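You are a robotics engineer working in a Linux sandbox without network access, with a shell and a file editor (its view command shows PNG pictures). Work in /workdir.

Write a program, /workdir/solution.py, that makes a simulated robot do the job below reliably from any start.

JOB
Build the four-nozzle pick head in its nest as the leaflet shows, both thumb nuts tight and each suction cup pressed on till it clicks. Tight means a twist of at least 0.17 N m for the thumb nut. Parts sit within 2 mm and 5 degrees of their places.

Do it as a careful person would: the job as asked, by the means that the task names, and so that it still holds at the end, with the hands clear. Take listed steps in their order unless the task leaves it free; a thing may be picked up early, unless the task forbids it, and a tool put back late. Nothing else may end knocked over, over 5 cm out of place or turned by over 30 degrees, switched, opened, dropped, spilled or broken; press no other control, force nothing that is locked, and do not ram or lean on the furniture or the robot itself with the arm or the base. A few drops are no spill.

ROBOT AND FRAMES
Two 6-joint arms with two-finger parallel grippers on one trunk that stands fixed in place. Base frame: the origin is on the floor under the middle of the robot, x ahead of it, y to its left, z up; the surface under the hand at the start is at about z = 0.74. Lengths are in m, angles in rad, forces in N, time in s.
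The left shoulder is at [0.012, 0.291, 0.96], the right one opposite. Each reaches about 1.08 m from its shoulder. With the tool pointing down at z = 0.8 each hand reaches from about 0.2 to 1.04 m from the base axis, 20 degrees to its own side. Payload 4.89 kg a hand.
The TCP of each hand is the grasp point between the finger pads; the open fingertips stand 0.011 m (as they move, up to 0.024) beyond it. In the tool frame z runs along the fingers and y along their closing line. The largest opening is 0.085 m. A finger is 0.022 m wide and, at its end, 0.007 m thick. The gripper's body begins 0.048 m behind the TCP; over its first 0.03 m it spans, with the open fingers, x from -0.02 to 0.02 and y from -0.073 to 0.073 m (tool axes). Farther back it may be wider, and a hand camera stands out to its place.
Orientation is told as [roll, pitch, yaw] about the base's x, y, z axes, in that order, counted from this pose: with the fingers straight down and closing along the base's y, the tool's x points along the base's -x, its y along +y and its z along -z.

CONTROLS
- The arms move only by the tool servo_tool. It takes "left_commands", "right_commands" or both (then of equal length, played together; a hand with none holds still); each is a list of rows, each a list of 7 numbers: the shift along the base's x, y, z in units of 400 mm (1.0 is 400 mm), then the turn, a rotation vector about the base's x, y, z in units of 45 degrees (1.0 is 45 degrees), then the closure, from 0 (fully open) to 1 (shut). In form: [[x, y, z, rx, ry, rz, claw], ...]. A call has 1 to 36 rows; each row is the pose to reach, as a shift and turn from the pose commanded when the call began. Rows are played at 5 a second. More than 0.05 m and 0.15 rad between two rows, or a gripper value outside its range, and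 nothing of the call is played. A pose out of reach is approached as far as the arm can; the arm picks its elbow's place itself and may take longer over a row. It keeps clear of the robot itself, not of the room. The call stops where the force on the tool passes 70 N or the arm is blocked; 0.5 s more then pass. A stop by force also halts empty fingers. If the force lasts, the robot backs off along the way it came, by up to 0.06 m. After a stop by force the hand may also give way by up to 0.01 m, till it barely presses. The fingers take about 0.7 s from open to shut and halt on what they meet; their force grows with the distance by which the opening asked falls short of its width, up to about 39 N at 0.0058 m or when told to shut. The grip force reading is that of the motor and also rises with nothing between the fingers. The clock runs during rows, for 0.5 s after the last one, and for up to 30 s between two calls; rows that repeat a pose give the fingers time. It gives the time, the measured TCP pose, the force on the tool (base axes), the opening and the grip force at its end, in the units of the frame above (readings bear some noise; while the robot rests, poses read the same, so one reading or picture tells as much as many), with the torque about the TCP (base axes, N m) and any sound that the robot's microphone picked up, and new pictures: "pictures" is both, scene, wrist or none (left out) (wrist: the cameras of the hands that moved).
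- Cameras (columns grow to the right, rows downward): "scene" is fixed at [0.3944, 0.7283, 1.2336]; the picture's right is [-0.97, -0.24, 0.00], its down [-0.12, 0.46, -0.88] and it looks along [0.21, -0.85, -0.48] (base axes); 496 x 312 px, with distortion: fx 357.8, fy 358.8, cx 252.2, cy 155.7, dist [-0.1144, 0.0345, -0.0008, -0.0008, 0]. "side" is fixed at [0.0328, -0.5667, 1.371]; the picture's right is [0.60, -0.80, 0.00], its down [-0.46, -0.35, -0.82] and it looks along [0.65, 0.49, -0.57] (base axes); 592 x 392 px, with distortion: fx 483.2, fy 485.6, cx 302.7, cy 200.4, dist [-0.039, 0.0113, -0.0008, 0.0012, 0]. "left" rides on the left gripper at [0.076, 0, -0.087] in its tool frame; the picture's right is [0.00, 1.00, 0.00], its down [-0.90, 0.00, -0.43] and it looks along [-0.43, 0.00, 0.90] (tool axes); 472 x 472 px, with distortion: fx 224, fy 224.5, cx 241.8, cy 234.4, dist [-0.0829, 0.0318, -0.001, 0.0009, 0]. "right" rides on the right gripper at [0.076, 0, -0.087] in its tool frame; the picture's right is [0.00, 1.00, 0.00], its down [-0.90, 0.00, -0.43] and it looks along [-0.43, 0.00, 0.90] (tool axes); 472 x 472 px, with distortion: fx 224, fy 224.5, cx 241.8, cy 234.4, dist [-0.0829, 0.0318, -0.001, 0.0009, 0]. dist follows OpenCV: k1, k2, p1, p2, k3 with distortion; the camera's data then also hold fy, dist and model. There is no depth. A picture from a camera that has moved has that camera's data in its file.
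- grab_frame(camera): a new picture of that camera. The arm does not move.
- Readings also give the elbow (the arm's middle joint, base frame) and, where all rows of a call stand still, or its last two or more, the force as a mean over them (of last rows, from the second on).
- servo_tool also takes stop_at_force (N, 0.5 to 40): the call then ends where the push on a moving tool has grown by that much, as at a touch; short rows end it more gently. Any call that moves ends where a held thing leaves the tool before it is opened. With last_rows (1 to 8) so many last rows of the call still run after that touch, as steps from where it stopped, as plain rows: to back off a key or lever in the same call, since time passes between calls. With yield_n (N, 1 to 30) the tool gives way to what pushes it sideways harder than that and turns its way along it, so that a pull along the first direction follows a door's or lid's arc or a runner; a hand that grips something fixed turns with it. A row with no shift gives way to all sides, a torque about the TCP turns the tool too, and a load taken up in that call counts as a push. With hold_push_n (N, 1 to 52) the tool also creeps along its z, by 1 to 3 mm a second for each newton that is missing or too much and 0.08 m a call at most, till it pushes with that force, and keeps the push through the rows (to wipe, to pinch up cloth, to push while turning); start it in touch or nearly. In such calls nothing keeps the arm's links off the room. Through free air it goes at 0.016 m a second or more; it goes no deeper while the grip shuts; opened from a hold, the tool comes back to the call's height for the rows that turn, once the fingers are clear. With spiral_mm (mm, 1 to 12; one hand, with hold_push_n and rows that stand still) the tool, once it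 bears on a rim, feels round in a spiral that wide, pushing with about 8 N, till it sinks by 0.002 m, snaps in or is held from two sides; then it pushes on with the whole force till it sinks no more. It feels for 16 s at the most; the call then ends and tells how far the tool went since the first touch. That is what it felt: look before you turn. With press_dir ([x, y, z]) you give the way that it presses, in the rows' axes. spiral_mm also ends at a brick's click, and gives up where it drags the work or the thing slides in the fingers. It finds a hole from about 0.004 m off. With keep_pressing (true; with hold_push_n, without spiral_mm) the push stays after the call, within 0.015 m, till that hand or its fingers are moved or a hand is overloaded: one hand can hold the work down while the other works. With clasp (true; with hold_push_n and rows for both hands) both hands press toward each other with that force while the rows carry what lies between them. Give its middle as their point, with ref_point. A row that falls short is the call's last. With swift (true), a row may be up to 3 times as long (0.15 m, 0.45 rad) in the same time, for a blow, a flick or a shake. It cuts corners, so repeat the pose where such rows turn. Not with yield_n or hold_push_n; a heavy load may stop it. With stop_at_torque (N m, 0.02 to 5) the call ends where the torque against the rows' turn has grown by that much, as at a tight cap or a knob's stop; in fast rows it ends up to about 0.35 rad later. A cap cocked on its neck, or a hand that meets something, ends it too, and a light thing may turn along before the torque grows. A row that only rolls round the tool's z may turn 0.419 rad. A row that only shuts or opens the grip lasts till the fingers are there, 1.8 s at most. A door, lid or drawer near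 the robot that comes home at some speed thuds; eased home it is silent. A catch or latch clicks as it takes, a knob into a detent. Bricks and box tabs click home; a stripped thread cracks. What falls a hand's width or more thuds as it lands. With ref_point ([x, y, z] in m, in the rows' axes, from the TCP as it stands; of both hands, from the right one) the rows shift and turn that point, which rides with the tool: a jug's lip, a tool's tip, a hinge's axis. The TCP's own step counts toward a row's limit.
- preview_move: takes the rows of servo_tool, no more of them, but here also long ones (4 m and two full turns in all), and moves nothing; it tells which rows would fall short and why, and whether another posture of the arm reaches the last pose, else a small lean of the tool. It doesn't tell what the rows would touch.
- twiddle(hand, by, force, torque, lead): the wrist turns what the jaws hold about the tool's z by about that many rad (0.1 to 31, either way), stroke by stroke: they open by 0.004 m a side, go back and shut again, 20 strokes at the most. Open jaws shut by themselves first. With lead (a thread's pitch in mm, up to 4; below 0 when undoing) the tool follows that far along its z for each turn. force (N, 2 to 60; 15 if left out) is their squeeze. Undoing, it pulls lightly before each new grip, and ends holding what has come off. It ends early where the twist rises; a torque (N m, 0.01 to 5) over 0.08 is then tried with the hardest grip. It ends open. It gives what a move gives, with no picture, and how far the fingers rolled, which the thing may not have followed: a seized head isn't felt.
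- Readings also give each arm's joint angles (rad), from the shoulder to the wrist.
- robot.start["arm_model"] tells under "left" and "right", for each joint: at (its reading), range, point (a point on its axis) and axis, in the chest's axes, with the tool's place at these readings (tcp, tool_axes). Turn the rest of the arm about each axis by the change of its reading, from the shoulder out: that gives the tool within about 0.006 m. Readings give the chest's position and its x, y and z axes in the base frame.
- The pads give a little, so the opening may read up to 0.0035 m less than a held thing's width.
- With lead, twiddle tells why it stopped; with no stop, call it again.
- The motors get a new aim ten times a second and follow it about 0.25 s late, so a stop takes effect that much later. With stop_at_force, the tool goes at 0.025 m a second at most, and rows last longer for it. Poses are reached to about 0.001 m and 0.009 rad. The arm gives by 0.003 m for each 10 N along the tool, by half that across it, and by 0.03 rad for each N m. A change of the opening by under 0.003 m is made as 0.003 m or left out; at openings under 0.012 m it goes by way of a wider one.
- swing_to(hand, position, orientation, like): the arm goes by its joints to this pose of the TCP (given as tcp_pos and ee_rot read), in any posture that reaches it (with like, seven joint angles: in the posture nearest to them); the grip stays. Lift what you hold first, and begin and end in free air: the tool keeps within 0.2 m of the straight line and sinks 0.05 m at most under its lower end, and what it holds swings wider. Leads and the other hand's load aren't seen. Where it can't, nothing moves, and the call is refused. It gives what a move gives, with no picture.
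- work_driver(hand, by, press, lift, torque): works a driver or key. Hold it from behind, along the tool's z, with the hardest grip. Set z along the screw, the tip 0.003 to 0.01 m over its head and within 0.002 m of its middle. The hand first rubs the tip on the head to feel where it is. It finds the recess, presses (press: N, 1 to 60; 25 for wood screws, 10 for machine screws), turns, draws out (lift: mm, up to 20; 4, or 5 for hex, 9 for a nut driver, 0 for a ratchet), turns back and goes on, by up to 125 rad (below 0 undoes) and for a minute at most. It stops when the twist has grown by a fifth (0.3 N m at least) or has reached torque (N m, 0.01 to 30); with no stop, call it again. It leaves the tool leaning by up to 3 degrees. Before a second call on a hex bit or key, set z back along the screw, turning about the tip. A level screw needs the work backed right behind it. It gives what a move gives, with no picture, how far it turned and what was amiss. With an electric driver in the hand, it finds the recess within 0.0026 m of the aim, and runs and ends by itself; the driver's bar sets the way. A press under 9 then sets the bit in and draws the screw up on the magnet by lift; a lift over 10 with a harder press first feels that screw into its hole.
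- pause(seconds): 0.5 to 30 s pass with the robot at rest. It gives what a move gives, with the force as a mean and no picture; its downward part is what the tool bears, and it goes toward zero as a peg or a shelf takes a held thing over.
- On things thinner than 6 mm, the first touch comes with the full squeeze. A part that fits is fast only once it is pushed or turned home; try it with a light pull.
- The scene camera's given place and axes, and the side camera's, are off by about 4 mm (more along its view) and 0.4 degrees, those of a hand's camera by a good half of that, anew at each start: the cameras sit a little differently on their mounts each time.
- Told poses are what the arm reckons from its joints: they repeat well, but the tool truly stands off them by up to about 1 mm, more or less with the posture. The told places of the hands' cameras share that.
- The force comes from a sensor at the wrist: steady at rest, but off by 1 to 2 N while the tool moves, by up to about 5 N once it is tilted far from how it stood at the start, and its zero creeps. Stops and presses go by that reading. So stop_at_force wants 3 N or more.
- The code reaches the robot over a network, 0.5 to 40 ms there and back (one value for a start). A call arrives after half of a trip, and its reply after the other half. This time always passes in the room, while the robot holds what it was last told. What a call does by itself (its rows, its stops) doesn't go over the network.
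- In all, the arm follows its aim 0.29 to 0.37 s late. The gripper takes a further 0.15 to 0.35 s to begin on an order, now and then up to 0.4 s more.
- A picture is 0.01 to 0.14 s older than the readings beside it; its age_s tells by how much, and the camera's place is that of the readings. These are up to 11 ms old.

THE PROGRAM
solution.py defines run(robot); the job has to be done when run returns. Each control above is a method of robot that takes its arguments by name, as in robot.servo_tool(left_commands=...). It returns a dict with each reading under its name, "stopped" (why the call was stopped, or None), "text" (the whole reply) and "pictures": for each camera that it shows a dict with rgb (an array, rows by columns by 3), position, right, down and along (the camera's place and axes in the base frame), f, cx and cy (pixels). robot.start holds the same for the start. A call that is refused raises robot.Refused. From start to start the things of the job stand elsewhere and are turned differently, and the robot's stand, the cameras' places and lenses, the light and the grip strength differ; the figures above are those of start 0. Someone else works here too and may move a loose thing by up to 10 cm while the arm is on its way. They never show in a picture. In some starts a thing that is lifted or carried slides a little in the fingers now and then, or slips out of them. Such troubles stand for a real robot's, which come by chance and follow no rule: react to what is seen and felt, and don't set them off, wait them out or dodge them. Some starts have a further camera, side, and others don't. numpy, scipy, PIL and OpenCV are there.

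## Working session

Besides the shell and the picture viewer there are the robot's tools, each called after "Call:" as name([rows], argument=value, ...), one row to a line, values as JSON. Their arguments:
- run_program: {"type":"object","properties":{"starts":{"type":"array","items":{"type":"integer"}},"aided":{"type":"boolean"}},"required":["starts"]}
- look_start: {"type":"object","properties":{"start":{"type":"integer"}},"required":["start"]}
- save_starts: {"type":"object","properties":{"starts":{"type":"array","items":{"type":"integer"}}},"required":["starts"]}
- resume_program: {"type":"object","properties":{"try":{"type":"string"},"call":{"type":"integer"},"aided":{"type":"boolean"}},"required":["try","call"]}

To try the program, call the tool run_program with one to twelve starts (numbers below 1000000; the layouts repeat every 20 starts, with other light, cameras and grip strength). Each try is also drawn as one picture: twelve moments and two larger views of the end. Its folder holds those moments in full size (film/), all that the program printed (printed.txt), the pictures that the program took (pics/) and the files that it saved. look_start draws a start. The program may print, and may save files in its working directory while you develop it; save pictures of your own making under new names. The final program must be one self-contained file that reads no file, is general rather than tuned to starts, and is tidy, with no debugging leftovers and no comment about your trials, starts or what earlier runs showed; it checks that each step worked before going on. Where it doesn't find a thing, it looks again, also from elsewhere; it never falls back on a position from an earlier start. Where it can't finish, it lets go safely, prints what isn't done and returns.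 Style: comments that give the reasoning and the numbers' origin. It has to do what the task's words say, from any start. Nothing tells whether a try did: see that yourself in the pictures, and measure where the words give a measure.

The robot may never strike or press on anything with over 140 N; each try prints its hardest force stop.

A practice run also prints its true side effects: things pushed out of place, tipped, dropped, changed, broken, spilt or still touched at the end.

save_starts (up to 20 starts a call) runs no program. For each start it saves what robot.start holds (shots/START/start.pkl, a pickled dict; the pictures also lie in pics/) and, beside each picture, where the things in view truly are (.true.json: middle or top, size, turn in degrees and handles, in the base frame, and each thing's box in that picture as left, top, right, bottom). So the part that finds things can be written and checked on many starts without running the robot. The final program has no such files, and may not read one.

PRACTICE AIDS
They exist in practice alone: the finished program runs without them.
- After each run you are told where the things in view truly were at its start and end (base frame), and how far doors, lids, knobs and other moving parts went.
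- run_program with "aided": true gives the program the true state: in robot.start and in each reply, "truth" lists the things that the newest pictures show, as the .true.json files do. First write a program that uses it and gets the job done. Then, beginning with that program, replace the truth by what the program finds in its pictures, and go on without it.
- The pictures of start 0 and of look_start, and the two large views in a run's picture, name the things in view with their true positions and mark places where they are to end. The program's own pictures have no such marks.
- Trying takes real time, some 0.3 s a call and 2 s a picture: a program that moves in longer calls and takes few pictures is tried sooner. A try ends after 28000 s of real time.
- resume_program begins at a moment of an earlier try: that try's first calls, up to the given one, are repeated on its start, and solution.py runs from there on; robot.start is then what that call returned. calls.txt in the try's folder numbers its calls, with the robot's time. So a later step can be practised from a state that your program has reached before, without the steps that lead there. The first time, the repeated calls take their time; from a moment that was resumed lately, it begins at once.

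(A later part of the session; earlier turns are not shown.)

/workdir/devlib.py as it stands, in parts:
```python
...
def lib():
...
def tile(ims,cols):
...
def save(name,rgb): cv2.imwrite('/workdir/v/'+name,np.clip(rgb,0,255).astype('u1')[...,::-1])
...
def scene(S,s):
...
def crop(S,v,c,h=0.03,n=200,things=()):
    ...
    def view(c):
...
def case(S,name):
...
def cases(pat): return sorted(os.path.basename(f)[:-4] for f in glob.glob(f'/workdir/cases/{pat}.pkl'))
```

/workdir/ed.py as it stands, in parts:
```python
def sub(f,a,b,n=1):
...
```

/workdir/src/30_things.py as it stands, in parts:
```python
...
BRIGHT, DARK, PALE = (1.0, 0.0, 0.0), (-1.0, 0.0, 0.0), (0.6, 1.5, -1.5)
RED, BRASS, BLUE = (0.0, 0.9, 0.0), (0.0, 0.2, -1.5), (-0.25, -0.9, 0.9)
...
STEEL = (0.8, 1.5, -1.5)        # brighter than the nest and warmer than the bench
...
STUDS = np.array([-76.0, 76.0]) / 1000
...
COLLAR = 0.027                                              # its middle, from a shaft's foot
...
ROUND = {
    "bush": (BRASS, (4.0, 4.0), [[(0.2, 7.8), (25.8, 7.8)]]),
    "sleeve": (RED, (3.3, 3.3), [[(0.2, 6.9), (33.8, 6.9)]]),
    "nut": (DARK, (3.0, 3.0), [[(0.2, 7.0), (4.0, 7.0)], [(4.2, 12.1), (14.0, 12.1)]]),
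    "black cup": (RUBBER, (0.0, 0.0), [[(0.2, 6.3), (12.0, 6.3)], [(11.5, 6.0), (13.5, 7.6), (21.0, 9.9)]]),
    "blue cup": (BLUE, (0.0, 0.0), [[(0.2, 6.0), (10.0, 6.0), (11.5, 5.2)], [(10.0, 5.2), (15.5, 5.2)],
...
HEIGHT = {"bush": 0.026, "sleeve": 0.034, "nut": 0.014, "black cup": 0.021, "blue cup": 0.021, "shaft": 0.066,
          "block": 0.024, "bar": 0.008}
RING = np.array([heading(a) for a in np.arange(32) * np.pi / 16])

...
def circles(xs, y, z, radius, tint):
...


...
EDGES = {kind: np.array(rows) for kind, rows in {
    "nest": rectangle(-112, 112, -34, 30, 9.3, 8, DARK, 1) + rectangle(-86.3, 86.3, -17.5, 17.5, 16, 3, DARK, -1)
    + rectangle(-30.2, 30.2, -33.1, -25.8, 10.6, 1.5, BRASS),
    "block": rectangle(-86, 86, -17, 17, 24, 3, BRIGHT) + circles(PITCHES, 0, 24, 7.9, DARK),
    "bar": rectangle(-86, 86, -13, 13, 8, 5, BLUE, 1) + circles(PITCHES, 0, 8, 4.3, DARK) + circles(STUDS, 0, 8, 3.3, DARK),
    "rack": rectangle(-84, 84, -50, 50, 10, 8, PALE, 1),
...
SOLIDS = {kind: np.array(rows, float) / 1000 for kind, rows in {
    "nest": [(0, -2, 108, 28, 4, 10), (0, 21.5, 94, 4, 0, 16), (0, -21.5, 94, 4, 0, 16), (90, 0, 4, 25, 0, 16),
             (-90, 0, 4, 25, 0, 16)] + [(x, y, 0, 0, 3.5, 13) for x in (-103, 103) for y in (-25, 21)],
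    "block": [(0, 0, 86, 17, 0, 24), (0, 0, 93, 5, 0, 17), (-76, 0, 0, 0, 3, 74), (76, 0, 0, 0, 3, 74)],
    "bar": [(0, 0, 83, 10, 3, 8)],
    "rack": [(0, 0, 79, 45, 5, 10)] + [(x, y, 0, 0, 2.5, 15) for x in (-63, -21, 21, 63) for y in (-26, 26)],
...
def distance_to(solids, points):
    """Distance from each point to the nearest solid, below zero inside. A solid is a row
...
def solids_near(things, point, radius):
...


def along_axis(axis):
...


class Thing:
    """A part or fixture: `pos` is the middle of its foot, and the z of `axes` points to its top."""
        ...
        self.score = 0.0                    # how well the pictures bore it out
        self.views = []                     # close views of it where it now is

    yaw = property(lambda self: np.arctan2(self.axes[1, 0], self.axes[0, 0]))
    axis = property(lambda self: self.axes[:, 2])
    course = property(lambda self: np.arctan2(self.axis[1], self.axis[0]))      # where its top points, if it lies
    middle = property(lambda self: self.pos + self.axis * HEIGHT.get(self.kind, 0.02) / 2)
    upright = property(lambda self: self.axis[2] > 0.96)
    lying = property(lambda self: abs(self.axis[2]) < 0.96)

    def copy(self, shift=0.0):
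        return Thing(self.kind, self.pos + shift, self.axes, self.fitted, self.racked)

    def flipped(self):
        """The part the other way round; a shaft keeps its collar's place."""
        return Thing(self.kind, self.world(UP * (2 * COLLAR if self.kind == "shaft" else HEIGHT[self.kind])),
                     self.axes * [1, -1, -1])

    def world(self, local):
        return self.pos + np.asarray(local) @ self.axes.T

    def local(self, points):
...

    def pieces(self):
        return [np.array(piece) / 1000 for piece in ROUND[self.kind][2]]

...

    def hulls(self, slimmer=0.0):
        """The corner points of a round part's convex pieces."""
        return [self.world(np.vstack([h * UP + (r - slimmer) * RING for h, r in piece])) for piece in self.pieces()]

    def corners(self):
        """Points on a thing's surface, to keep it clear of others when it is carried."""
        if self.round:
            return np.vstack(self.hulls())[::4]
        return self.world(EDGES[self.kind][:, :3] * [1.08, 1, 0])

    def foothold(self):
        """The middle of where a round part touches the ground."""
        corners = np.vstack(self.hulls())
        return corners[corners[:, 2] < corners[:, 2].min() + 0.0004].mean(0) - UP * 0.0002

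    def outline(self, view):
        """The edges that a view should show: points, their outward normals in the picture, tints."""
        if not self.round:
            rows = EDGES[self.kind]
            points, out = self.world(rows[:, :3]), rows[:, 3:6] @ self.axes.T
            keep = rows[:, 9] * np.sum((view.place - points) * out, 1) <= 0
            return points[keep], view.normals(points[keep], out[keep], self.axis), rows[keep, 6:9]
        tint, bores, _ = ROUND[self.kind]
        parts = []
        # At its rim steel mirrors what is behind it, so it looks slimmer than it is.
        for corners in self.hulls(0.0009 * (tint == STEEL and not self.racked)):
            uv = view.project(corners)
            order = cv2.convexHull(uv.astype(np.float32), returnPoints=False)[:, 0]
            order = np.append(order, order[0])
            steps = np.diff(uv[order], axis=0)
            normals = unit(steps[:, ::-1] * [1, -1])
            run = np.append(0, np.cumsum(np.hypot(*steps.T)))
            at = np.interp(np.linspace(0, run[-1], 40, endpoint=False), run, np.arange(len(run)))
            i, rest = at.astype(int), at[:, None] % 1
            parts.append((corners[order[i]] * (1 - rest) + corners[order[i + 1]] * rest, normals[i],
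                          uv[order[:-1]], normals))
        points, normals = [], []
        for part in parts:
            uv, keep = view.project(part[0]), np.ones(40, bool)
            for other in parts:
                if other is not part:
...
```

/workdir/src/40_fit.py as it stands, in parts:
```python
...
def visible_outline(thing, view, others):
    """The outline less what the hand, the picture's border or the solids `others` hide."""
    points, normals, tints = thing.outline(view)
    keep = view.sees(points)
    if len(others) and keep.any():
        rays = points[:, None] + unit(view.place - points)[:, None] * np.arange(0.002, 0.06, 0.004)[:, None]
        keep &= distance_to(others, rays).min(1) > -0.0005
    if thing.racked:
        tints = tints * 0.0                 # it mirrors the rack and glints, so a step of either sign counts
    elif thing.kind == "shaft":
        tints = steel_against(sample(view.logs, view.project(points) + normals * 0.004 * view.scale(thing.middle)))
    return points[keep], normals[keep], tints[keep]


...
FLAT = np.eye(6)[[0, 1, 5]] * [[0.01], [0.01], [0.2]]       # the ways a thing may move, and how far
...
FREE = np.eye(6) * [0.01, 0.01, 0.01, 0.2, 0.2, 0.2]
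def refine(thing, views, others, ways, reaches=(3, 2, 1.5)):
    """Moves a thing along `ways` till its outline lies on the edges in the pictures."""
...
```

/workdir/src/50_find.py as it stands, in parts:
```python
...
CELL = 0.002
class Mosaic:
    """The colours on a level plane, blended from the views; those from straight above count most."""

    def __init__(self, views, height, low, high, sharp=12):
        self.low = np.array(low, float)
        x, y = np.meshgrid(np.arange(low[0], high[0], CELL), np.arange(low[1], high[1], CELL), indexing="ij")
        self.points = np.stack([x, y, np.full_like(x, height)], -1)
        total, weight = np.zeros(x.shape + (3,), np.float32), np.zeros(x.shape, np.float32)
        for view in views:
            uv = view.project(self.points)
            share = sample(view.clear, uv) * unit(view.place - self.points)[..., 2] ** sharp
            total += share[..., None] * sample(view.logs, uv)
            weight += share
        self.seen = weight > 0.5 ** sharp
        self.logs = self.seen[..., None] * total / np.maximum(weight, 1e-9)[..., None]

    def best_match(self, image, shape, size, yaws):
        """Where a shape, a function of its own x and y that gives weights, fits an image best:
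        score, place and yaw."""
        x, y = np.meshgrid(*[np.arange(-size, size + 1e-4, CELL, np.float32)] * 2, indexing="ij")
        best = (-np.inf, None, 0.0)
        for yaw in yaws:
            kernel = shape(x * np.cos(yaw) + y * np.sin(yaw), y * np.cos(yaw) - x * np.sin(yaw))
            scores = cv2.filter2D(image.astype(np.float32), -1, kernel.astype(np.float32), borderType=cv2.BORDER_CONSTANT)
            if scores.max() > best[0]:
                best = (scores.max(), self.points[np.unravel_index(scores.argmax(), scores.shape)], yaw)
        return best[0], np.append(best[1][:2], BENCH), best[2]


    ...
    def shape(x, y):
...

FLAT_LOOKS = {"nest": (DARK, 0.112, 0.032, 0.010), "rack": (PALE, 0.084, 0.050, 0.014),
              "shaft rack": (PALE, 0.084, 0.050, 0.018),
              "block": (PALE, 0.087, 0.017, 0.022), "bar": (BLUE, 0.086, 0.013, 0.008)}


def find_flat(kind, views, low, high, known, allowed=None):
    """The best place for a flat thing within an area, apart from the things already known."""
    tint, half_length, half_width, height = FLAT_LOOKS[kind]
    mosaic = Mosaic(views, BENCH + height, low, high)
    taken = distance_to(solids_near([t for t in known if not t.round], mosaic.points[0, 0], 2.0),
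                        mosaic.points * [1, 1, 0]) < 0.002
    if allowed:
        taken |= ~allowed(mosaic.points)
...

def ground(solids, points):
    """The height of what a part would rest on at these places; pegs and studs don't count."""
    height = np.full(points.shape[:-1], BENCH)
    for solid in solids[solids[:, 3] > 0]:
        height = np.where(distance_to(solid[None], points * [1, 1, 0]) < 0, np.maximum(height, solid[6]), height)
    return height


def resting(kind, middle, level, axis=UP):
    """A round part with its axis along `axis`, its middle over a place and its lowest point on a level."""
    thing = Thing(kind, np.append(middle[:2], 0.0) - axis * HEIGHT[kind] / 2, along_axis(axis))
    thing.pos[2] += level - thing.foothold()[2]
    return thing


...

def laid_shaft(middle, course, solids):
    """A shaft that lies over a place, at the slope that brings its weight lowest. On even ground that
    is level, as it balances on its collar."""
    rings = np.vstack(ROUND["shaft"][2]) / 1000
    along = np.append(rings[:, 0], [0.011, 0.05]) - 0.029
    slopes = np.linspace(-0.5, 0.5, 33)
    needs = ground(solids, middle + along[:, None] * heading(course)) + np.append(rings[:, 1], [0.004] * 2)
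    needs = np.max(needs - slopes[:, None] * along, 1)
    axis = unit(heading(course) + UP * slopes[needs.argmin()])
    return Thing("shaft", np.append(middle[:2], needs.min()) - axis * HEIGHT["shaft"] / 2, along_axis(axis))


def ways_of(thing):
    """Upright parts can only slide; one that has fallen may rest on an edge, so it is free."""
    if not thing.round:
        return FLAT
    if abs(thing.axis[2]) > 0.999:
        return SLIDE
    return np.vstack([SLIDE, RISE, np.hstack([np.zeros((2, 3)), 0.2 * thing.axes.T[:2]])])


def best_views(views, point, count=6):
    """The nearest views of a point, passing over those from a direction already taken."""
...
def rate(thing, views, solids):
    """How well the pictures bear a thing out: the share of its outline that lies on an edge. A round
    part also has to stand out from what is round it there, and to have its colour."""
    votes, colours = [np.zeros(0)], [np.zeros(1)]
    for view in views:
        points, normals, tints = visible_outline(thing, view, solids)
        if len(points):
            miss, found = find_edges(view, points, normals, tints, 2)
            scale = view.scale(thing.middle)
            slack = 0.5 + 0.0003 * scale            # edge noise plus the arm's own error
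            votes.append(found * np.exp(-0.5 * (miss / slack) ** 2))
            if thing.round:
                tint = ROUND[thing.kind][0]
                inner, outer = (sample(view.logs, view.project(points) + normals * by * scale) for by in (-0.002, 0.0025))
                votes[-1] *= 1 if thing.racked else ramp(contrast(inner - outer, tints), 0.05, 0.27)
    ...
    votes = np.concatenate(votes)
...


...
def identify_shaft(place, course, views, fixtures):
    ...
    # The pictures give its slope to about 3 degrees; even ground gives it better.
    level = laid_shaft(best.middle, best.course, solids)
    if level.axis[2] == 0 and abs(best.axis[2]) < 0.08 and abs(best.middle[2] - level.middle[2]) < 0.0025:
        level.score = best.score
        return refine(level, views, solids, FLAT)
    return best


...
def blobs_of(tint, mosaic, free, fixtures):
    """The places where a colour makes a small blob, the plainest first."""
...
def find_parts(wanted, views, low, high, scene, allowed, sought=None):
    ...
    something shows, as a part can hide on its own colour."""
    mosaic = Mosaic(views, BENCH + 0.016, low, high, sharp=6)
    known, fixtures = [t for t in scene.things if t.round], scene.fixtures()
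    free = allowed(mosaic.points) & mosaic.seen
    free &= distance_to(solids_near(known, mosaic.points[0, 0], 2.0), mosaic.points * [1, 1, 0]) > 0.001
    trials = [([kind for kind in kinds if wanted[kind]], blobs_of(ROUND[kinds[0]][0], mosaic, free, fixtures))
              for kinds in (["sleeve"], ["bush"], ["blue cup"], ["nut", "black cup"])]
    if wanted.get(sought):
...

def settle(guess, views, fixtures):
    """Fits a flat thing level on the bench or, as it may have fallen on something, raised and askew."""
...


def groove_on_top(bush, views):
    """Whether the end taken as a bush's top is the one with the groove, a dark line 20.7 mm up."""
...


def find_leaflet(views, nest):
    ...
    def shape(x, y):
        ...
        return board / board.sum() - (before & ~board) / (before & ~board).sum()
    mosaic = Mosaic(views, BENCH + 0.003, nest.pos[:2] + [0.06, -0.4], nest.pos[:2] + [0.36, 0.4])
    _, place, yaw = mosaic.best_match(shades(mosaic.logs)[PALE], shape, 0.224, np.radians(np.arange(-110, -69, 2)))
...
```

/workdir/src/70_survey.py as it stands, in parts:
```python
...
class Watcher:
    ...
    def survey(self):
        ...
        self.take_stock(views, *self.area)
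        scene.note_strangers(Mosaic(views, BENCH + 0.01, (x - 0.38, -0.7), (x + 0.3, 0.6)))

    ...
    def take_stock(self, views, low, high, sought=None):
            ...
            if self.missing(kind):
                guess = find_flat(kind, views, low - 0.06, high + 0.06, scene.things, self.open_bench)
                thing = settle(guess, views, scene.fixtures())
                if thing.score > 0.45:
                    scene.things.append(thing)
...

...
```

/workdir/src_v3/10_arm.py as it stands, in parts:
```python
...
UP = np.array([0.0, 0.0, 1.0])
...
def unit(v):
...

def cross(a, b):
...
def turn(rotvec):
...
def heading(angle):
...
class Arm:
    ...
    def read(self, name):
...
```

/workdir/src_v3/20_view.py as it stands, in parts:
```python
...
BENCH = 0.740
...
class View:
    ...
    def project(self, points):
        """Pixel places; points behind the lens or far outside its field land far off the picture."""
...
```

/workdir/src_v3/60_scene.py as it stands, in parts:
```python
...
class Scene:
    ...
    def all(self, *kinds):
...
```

```bash
cd /workdir && python3 - <<'E'
from ed import sub
sub('50_find.py','if level.axis[2] == 0 and abs','if level.level and abs')
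sub('50_find.py','''    level = laid_shaft(best.middle, best.course, solids)
    if level.level and abs(best.axis[2]) < 0.08 and abs(best.middle[2] - level.middle[2]) < 0.0025:
        level.score = best.score
        return refine(level, views, solids, FLAT)
''','''    laid = laid_shaft(best.middle, best.course, solids)
    if laid.level and abs(best.axis[2]) < 0.08 and abs(best.middle[2] - laid.middle[2]) < 0.0025:
        laid.score = best.score
        return refine(laid, views, solids, FLAT)
''')
sub('30_things.py','''    lying = property(lambda self: abs(self.axis[2]) < 0.96)
''','''    lying = property(lambda self: abs(self.axis[2]) < 0.96)
    level = property(lambda self: abs(self.axis[2]) < 1e-4)
''')
E
python3 t28.py 'bar_*'; python3 t28.py 'block_*';  python3 t28.py 'bluecup_*';  python3 t28.py 'nut_*'
cat > t29.py <<'E'
from devlib import *
import sys
S=lib(); ims=[]
for n in cases('b[al][ro]*'):
    job,vs,x=case(S,n)
    y=x['new'][-1]; c=np.array(y['centre'])
    if y['tilt'] in (0,180): continue
    for v in (S.best_views(vs,c)*2)[:2]:
        im=crop(S,v,c,.12,340); cv2.putText(im,'%s t%d'%(n,y['tilt']),(4,14),0,0.45,(255,255,0),1); ims.append(im)
save('a.png',tile(ims,4))
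E
python3 t29.py
```

```text
bar_41_139 [180] bar 0.93 t0*0.5/180 | sleeve 0.91 t0 ? | black cup 0.41 t0 ? lost ['sleeve', 'black cup'] 9.1s
bar_44_142 [5] bar 0.87 t5*0.7/5 lost [] 0.5s
bar_47_142 [0] bar 0.95 t0*0.5/0 | bush 0.76 t88 ? lost ['bush'] 1.1s
bar_52_142 [0] bar 0.91 t0*0.4/0 | black cup 0.85 t0 ? lost ['black cup'] 0.9s
bar_56_142 [0] bar 0.85 t0*0.4/0 lost ['nut'] 0.7s
bar_57_139 [0] bar 0.80 t0*0.1/0 lost [] 0.7s
bar_58_130 [10] bar 0.82 t10*0.7/10 | black cup 0.41 t0 ? lost ['blue cup', 'black cup'] 8.2s
bar_65_143 [0] bar 0.96 t0*0.2/0 | bush 0.81 t0 ? lost ['blue cup', 'bush'] 0.8s
block_41_153 [90] sleeve 0.77 t0 ? | black cup 0.55 t61 ? lost ['sleeve', 'black cup'] 7.4s
block_44_156 [90] bush 0.75 t0 ? lost ['bush'] 0.7s
block_47_156 [0] block 0.94 t0*0.3/0 lost [] 0.5s
block_52_156 [0] block 0.94 t0*0.6/0 | black cup 0.87 t0 ? lost ['black cup'] 0.7s
block_56_156 [23]  lost [] 0.4s
block_58_144 [44]  lost ['blue cup', 'black cup'] 6.0s
block_65_157 [0] block 0.91 t0*0.8/0 | bush 0.60 t0 ? lost ['bush'] 0.9s
bluecup_41_125 [0] blue cup 0.91 t0*1.1/0 lost [] 0.3s
bluecup_44_127 [86] blue cup 0.65 t84*1.6/86 lost [] 0.7s
bluecup_47_127 [87] blue cup 0.79 t85*1.3/87 lost [] 0.7s
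bluecup_52_128 [0] blue cup 0.91 t0*0.6/0 lost [] 0.3s
bluecup_56_128 [86] blue cup 0.88 t86*0.6/86 lost [] 0.8s
bluecup_57_125 [86] blue cup 0.71 t87*0.4/86 lost [] 0.8s
bluecup_58_116 [180] blue cup 0.92 t180*1.0/180 lost [] 0.9s
bluecup_65_129 [87] blue cup 0.79 t86*1.3/87 | bush 0.64 t0 ? lost ['bush'] 1.2s
nut_41_111 [] nut 0.56 t17 ? | black cup 0.35 t0 ? lost ['black cup'] 80.4s
nut_44_113 [] nut 0.76 t0 ? lost [] 0.3s
nut_47_111 [] nut 0.65 t180 ? lost [] 1.0s
nut_52_113 [] black cup 0.85 t0 ? | nut 0.62 t90 ? lost ['black cup'] 22.6s
nut_56_114 [] nut 0.73 t0 ? lost [] 0.3s
nut_57_111 [] nut 0.74 t0 ? lost [] 0.4s
nut_65_115 [] nut 0.84 t180 ? | bush 0.68 t0 ? lost ['bush'] 1.2s
```

View /workdir/v/a.png

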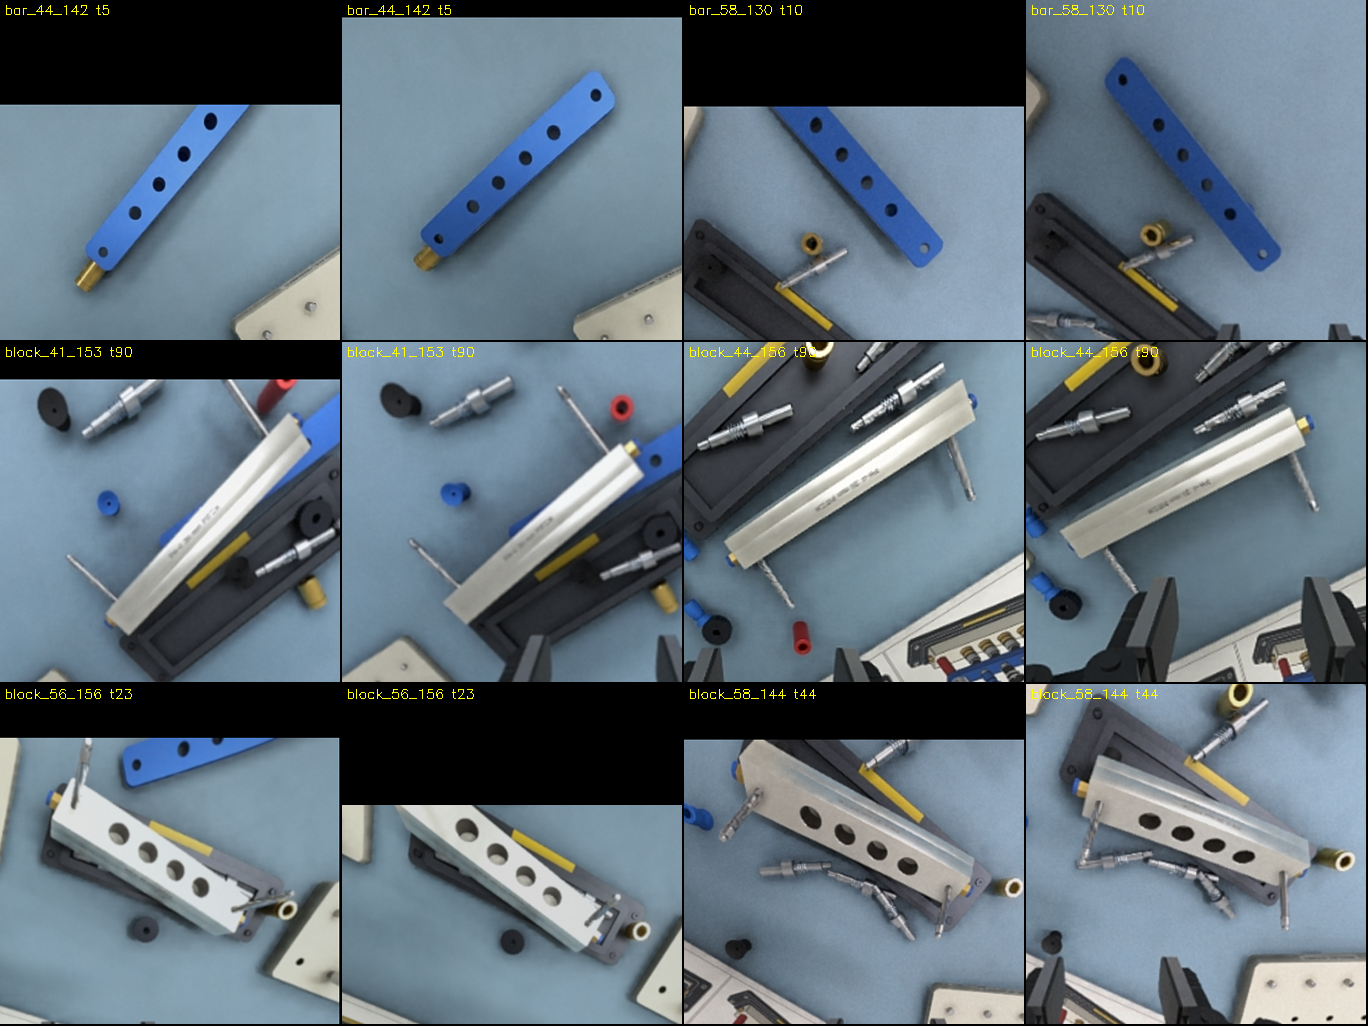

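```bash
cd /workdir && python3 - <<'E'
from ed import sub
import re
f='30_things.py'
s=open('src/'+f).read()
i=s.index('    def pieces(self):')
s=s[:i]+'''    def hulls(self, slimmer=0.0):
        """Points that span a part's convex pieces; the block's studs come after its body."""
        if self.round:
            return [self.world(np.vstack([h / 1000 * UP + (r / 1000 - slimmer) * RING for h, r in piece]))
                    for piece in ROUND[self.kind][2]]
        half = WIDTH[self.kind] / 2
        body = [[x, y, z] for x in np.linspace(-0.086, 0.086, 27) for y in (-half, 0, half) for z in (0, HEIGHT[self.kind])]
        studs = [np.vstack([[x, 0, h] + 0.0024 * RING[::4] for h in (0.022, 0.074)]) for x in STUDS if self.kind == "block"]
        return [self.world(piece) for piece in [body] + studs]

    def corners(self):
        """Points on a part's surface, to keep it clear of others."""
        return np.vstack(self.hulls())[::4 if self.round else 1]

    def foothold(self):
        """The middle of where a part touches the ground."""
        corners = np.vstack(self.hulls())
        return corners[corners[:, 2] < corners[:, 2].min() + 0.0004].mean(0) - UP * 0.0002 * self.round

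    def solids(self):
        if self.round and not self.lying:
            return np.array([[*hull.mean(0)[:2], 0, 0, 0, np.hypot(*self.local(hull).T[:2]).max(), hull[:, 2].max()]
                             for hull in self.hulls()])
        if not self.round and self.axis[2] > 0.9999:
            return np.array([[*self.world([x, y, 0])[:2], self.yaw, a, b, r, self.pos[2] + top]
                             for x, y, a, b, r, top in SOLIDS[self.kind]])
        yaw = self.course if self.round else self.yaw
        bounds = [(hull.min(0), hull.max(0)) for hull in (hull @ turn(UP * yaw) for hull in self.hulls())]
        return np.array([[*(turn(UP * yaw) @ (low + high))[:2] / 2, yaw, *(high - low)[:2] / 2, 0, high[2]]
                         for low, high in bounds])

    def silhouette(self, view, slimmer):
        """Points on the rim of a part as a view shows it, and their outward normals in the picture."""
        pieces = []
        for corners in self.hulls(slimmer):
            uv = view.project(corners)
            order = cv2.convexHull(uv.astype(np.float32), returnPoints=False)[:, 0]
            order = np.append(order, order[0])
            steps = np.diff(uv[order], axis=0)
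            normals = unit(steps[:, ::-1] * [1, -1])
            run = np.append(0, np.cumsum(np.hypot(*steps.T)))
            at = np.interp(np.linspace(0, run[-1], 40, endpoint=False), run, np.arange(len(run)))
            i, rest = at.astype(int), at[:, None] % 1
            pieces.append((corners[order[i]] * (1 - rest) + corners[order[i + 1]] * rest, normals[i],
                           uv[order[:-1]], normals))
        points, normals = [], []
        for piece in pieces:
            uv, keep = view.project(piece[0]), np.ones(40, bool)
            for other in pieces:
                if other is not piece:
                    keep &= np.max(np.sum((uv[:, None] - other[2]) * other[3], -1), 1) > -0.1
            points.append(piece[0][keep])
            normals.append(piece[1][keep])
        return np.vstack(points), np.vstack(normals)

    def outline(self, view):
        """The edges that a view should show: points, their outward normals in the picture, tints."""
        facing, tint = unit(view.place - self.middle) @ self.axis, TINT[self.kind]
        if self.round:
            bore = ROUND[self.kind][1][int(facing > 0)]
            depth = HEIGHT[self.kind] * 1000 - 0.5 if facing > 0 else 0.5
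            rows = np.array(circles([0.0], 0, depth, bore, DARK))[:None if bore and abs(facing) > 0.55 else 0]
        elif self.upright:
            rows = EDGES[self.kind]
        else:
            rows = EDGES[self.kind][(EDGES[self.kind][:, 6:9] == DARK).all(1) & (facing > 0.55)]
        points, out = self.world(rows[:, :3]), rows[:, 3:6] @ self.axes.T
        keep = rows[:, 9] * np.sum((view.place - points) * out, 1) <= 0
        edges = [(points[keep], view.normals(points[keep], out[keep], self.axis), rows[keep, 6:9])]
        if self.round or not self.upright:
            # At its rim steel mirrors what is behind it, so it looks slimmer than it is.
            points, normals = self.silhouette(view, 0.0009 * (tint == STEEL and not self.racked))
            edges.append((points, normals, np.tile(tint, (len(points), 1))))
        return tuple(np.vstack(column) for column in zip(*edges))
'''
open('src/'+f,'w').write(s)
sub(f,'''RING = np''','''WIDTH = {"block": 0.034, "bar": 0.026}
TINT = {"nest": DARK, "rack": PALE, "shaft rack": PALE, "block": PALE, "bar": BLUE,
        **{kind: row[0] for kind, row in ROUND.items()}}
RING = np''')
sub(f,'''    level = property(''','''    on_side = property(lambda self: not self.round and abs(self.axes[2, 1]) > abs(self.axes[2, 2]))
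    level = property(''')
sub(f,'''    def world(self, local):''','''    def over(self, place):
        """The part with its middle over a place and its lowest point as high as that."""
        return self.copy(place - np.append(self.middle[:2], self.foothold()[2]))

    def world(self, local):''')

f='40_fit.py'
sub(f,'''        rays = points[:, None] + unit(view.place - points)[:, None] * np.arange(0.002, 0.06, 0.004)[:, None]
''','''        ways = unit(view.place - points)
        length = np.clip((others[:, 6].max() - points[:, 2].min()) / max(ways[:, 2].min(), 0.1), 0.003, 0.12)
        rays = points[:, None] + ways[:, None] * np.arange(0.002, length, 0.004)[:, None]
''')

f='50_find.py'
sub(f,'''    """The colours on a level plane, blended from the views; those from straight above count most."""

    def __init__(self, views, height, low, high, sharp=12):
        self.low = np.array(low, float)
        x, y = np.meshgrid(np.arange(low[0], high[0], CELL), np.arange(low[1], high[1], CELL), indexing="ij")
        self.points = np.stack([x, y, np.full_like(x, height)], -1)
''','''    """The colours at a height over the bench, or over the solids on it, blended from the views; those
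    from straight above count most."""

    def __init__(self, views, height, low, high, sharp=12, solids=np.zeros((0, 7))):
        x, y = np.meshgrid(np.arange(low[0], high[0], CELL), np.arange(low[1], high[1], CELL), indexing="ij")
        self.points = np.stack([x, y, np.zeros_like(x)], -1)
        self.points[..., 2] = ground(solids, self.points) + height
''')
sub(f,'''FLAT_LOOKS = {"nest": (DARK, 0.112, 0.032, 0.010), "rack": (PALE, 0.084, 0.050, 0.014),
              "shaft rack": (PALE, 0.084, 0.050, 0.018),
              "block": (PALE, 0.087, 0.017, 0.022), "bar": (BLUE, 0.086, 0.013, 0.008)}


def find_flat(kind, views, low, high, known, allowed=None):
    """The best place for a flat thing within an area, apart from the things already known."""
    tint, half_length, half_width, height = FLAT_LOOKS[kind]
    mosaic = Mosaic(views, BENCH + height, low, high)
    taken = distance_to(solids_near([t for t in known if not t.round], mosaic.points[0, 0], 2.0),
                        mosaic.points * [1, 1, 0]) < 0.002
''','''# Half length, half width and height of the face that a flat thing shows from above.
FLAT_LOOKS = {"nest": (0.112, 0.032, 0.010), "rack": (0.084, 0.050, 0.014), "shaft rack": (0.084, 0.050, 0.018),
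              "block": (0.087, 0.017, 0.022), "bar": (0.086, 0.013, 0.008)}


def find_flat(kind, views, low, high, known, allowed=None, rise=0.0):
    """The best place for a flat thing within an area, apart from the known things of its colour."""
    tint, (half_length, half_width, height) = TINT[kind], FLAT_LOOKS[kind]
    mosaic = Mosaic(views, height + rise, low, high)
    taken = distance_to(solids_near([t for t in known if TINT[t.kind] == tint], mosaic.points[0, 0], 2.0),
                        mosaic.points * [1, 1, 0]) < 0.002
''')
sub(f,'''def ground(solids, points):
    """The height of what a part would rest on at these places; pegs and studs don't count."""
    height = np.full(points.shape[:-1], BENCH)
    for solid in solids[solids[:, 3] > 0]:
''','''def ground(solids, points, pegs=False):
    """The height of what a part would rest on at these places; only a long one rests on pegs and studs."""
    height = np.full(points.shape[:-1], BENCH)
    for solid in solids[(solids[:, 3] > 0) | pegs]:
''')
sub(f,'''    thing = Thing(kind, np.append(middle[:2], 0.0) - axis * HEIGHT[kind] / 2, along_axis(axis))
    thing.pos[2] += level - thing.foothold()[2]
    return thing
''','''    return Thing(kind, middle, along_axis(axis)).over(np.append(middle[:2], level))
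''')
s=open('src/'+f).read()
i=s.index('def laid_shaft('); j=s.index('def ways_of(')
s=s[:i]+'''def dropped(thing, along, solids):
    """A long part where it lies, at the slope along its length that brings its weight lowest. A shaft's
    weight is over its collar, so on even ground it lies level."""
    weight = thing.world(UP * (COLLAR + 0.002)) if thing.round else thing.middle
    points, slopes = np.vstack(thing.hulls()) - weight, np.linspace(-0.5, 0.5, 41)
    needs = ground(solids, weight + points, not thing.round) - points[:, 2] - slopes[:, None] * (points @ along)
    best = needs.max(1).argmin()
    rotation = turn(cross(along, UP) * np.arctan(slopes[best]))
    return Thing(thing.kind, np.append(weight[:2], needs[best].max()) + rotation @ (thing.pos - weight), rotation @ thing.axes)


def laid_shaft(middle, course, solids):
    return dropped(resting("shaft", middle, BENCH, heading(course)), heading(course), solids)


'''+s[j:]
i=s.index('def settle('); j=s.index('def groove_on_top(')
s=s[:i]+'''def settle(kind, views, low, high, scene, allowed):
    """Finds a flat thing in an area: level on the bench or, as the block or the bar may have fallen,
    on top of something, askew or on its side."""
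    best = Thing(kind, np.zeros(3))
    for rise in (0.0, 0.02, 0.06)[:3 if kind in WIDTH else 1]:
        guess = find_flat(kind, views, low, high, scene.things, allowed, rise)
        near, solids = best_views(views, guess.middle, 8), solids_near(scene.things, guess.middle, 0.15)
        trials = [(guess.copy(), FLAT, 0.0)]
        for roll in np.radians([0, 25, -25, 55, -55, 90, -90]) if kind in WIDTH else ():
            rolled = Thing(kind, guess.pos, guess.axes @ turn([roll, 0.0, 0.0])).over(guess.pos + UP * rise)
            trials += [(thing, FREE, 0.08) for thing in (dropped(rolled, guess.axes[:, 0], solids), rolled)]
        for thing, ways, handicap in trials:
            refine(thing, near, solids, ways, (8, 6, 4, 3, 2, 1.5))
            thing.score = rate(thing, near, solids) - handicap
            best = max(best, thing, key=lambda t: t.score)
            if best.score > 0.72:
                return best
    return best


'''+s[j:]
open('src/'+f,'w').write(s)
sub(f,'''    mosaic = Mosaic(views, BENCH + 0.016, low, high, sharp=6)
    known, fixtures = [t for t in scene.things if t.round], scene.fixtures()
''','''    known, fixtures = [t for t in scene.things if t.round], scene.fixtures()
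    mosaic = Mosaic(views, 0.014, low, high, 6, solids_near([t for t in fixtures if t.fitted], np.zeros(3), 2.0))
''')
sub(f,'Mosaic(views, BENCH + 0.003,','Mosaic(views, 0.003,')
sub(f,'blobs_of(ROUND[kinds[0]][0],','blobs_of(TINT[kinds[0]],')
sub(f,'tint = ROUND[thing.kind][0]','tint = TINT[thing.kind]')
f='70_survey.py'
sub(f,'Mosaic(views, BENCH + 0.01,','Mosaic(views, 0.01,')
sub(f,'''                guess = find_flat(kind, views, low - 0.06, high + 0.06, scene.things, self.open_bench)
                thing = settle(guess, views, scene.fixtures())
''','''                thing = settle(kind, views, low - 0.06, high + 0.06, scene, self.open_bench)
''')
E
python3 t28.py 'bar_*'; python3 t28.py 'block_*'
```

```text
bar_41_139 [180] bar 0.93 t0*0.5/180 | sleeve 0.91 t0 ? | black cup 0.41 t0 ? lost ['sleeve', 'black cup'] 11.3s
bar_44_142 [5] bar 0.87 t5*0.7/5 lost [] 0.5s
bar_47_142 [0] bar 0.95 t0*0.5/0 | bush 0.77 t88 ? lost ['bush'] 0.9s
bar_52_142 [0] bar 0.91 t0*0.4/0 | black cup 0.85 t0 ? lost ['black cup'] 0.6s
bar_56_142 [0] bar 0.85 t0*0.4/0 lost ['nut'] 0.5s
bar_57_139 [0] bar 0.80 t0*0.1/0 lost [] 0.4s
bar_58_130 [10] bar 0.82 t10*0.7/10 | black cup 0.41 t0 ? lost ['blue cup', 'black cup'] 11.4s
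bar_65_143 [0] bar 0.96 t0*0.2/0 | bush 0.81 t0 ? lost ['blue cup', 'bush'] 0.8s
block_41_153 [90] block 0.62 t90*1.1/90 | sleeve 0.77 t0 ? | black cup 0.55 t61 ? lost ['sleeve', 'black cup'] 14.3s
block_44_156 [90] block 0.66 t90*0.9/90 | bush 0.76 t0 ? lost ['bush'] 4.9s
block_47_156 [0] block 0.94 t0*0.3/0 lost [] 0.4s
block_52_156 [0] block 0.94 t0*0.6/0 | black cup 0.87 t0 ? lost ['black cup'] 0.7s
block_56_156 [23] block 0.65 t23*0.6/23 lost [] 4.3s
block_58_144 [44] block 0.66 t44*1.1/44 | black cup 0.34 t73 ? lost ['blue cup', 'black cup'] 12.1s
block_65_157 [0] block 0.91 t0*0.8/0 | bush 0.60 t0 ? lost ['bush'] 0.9s
```

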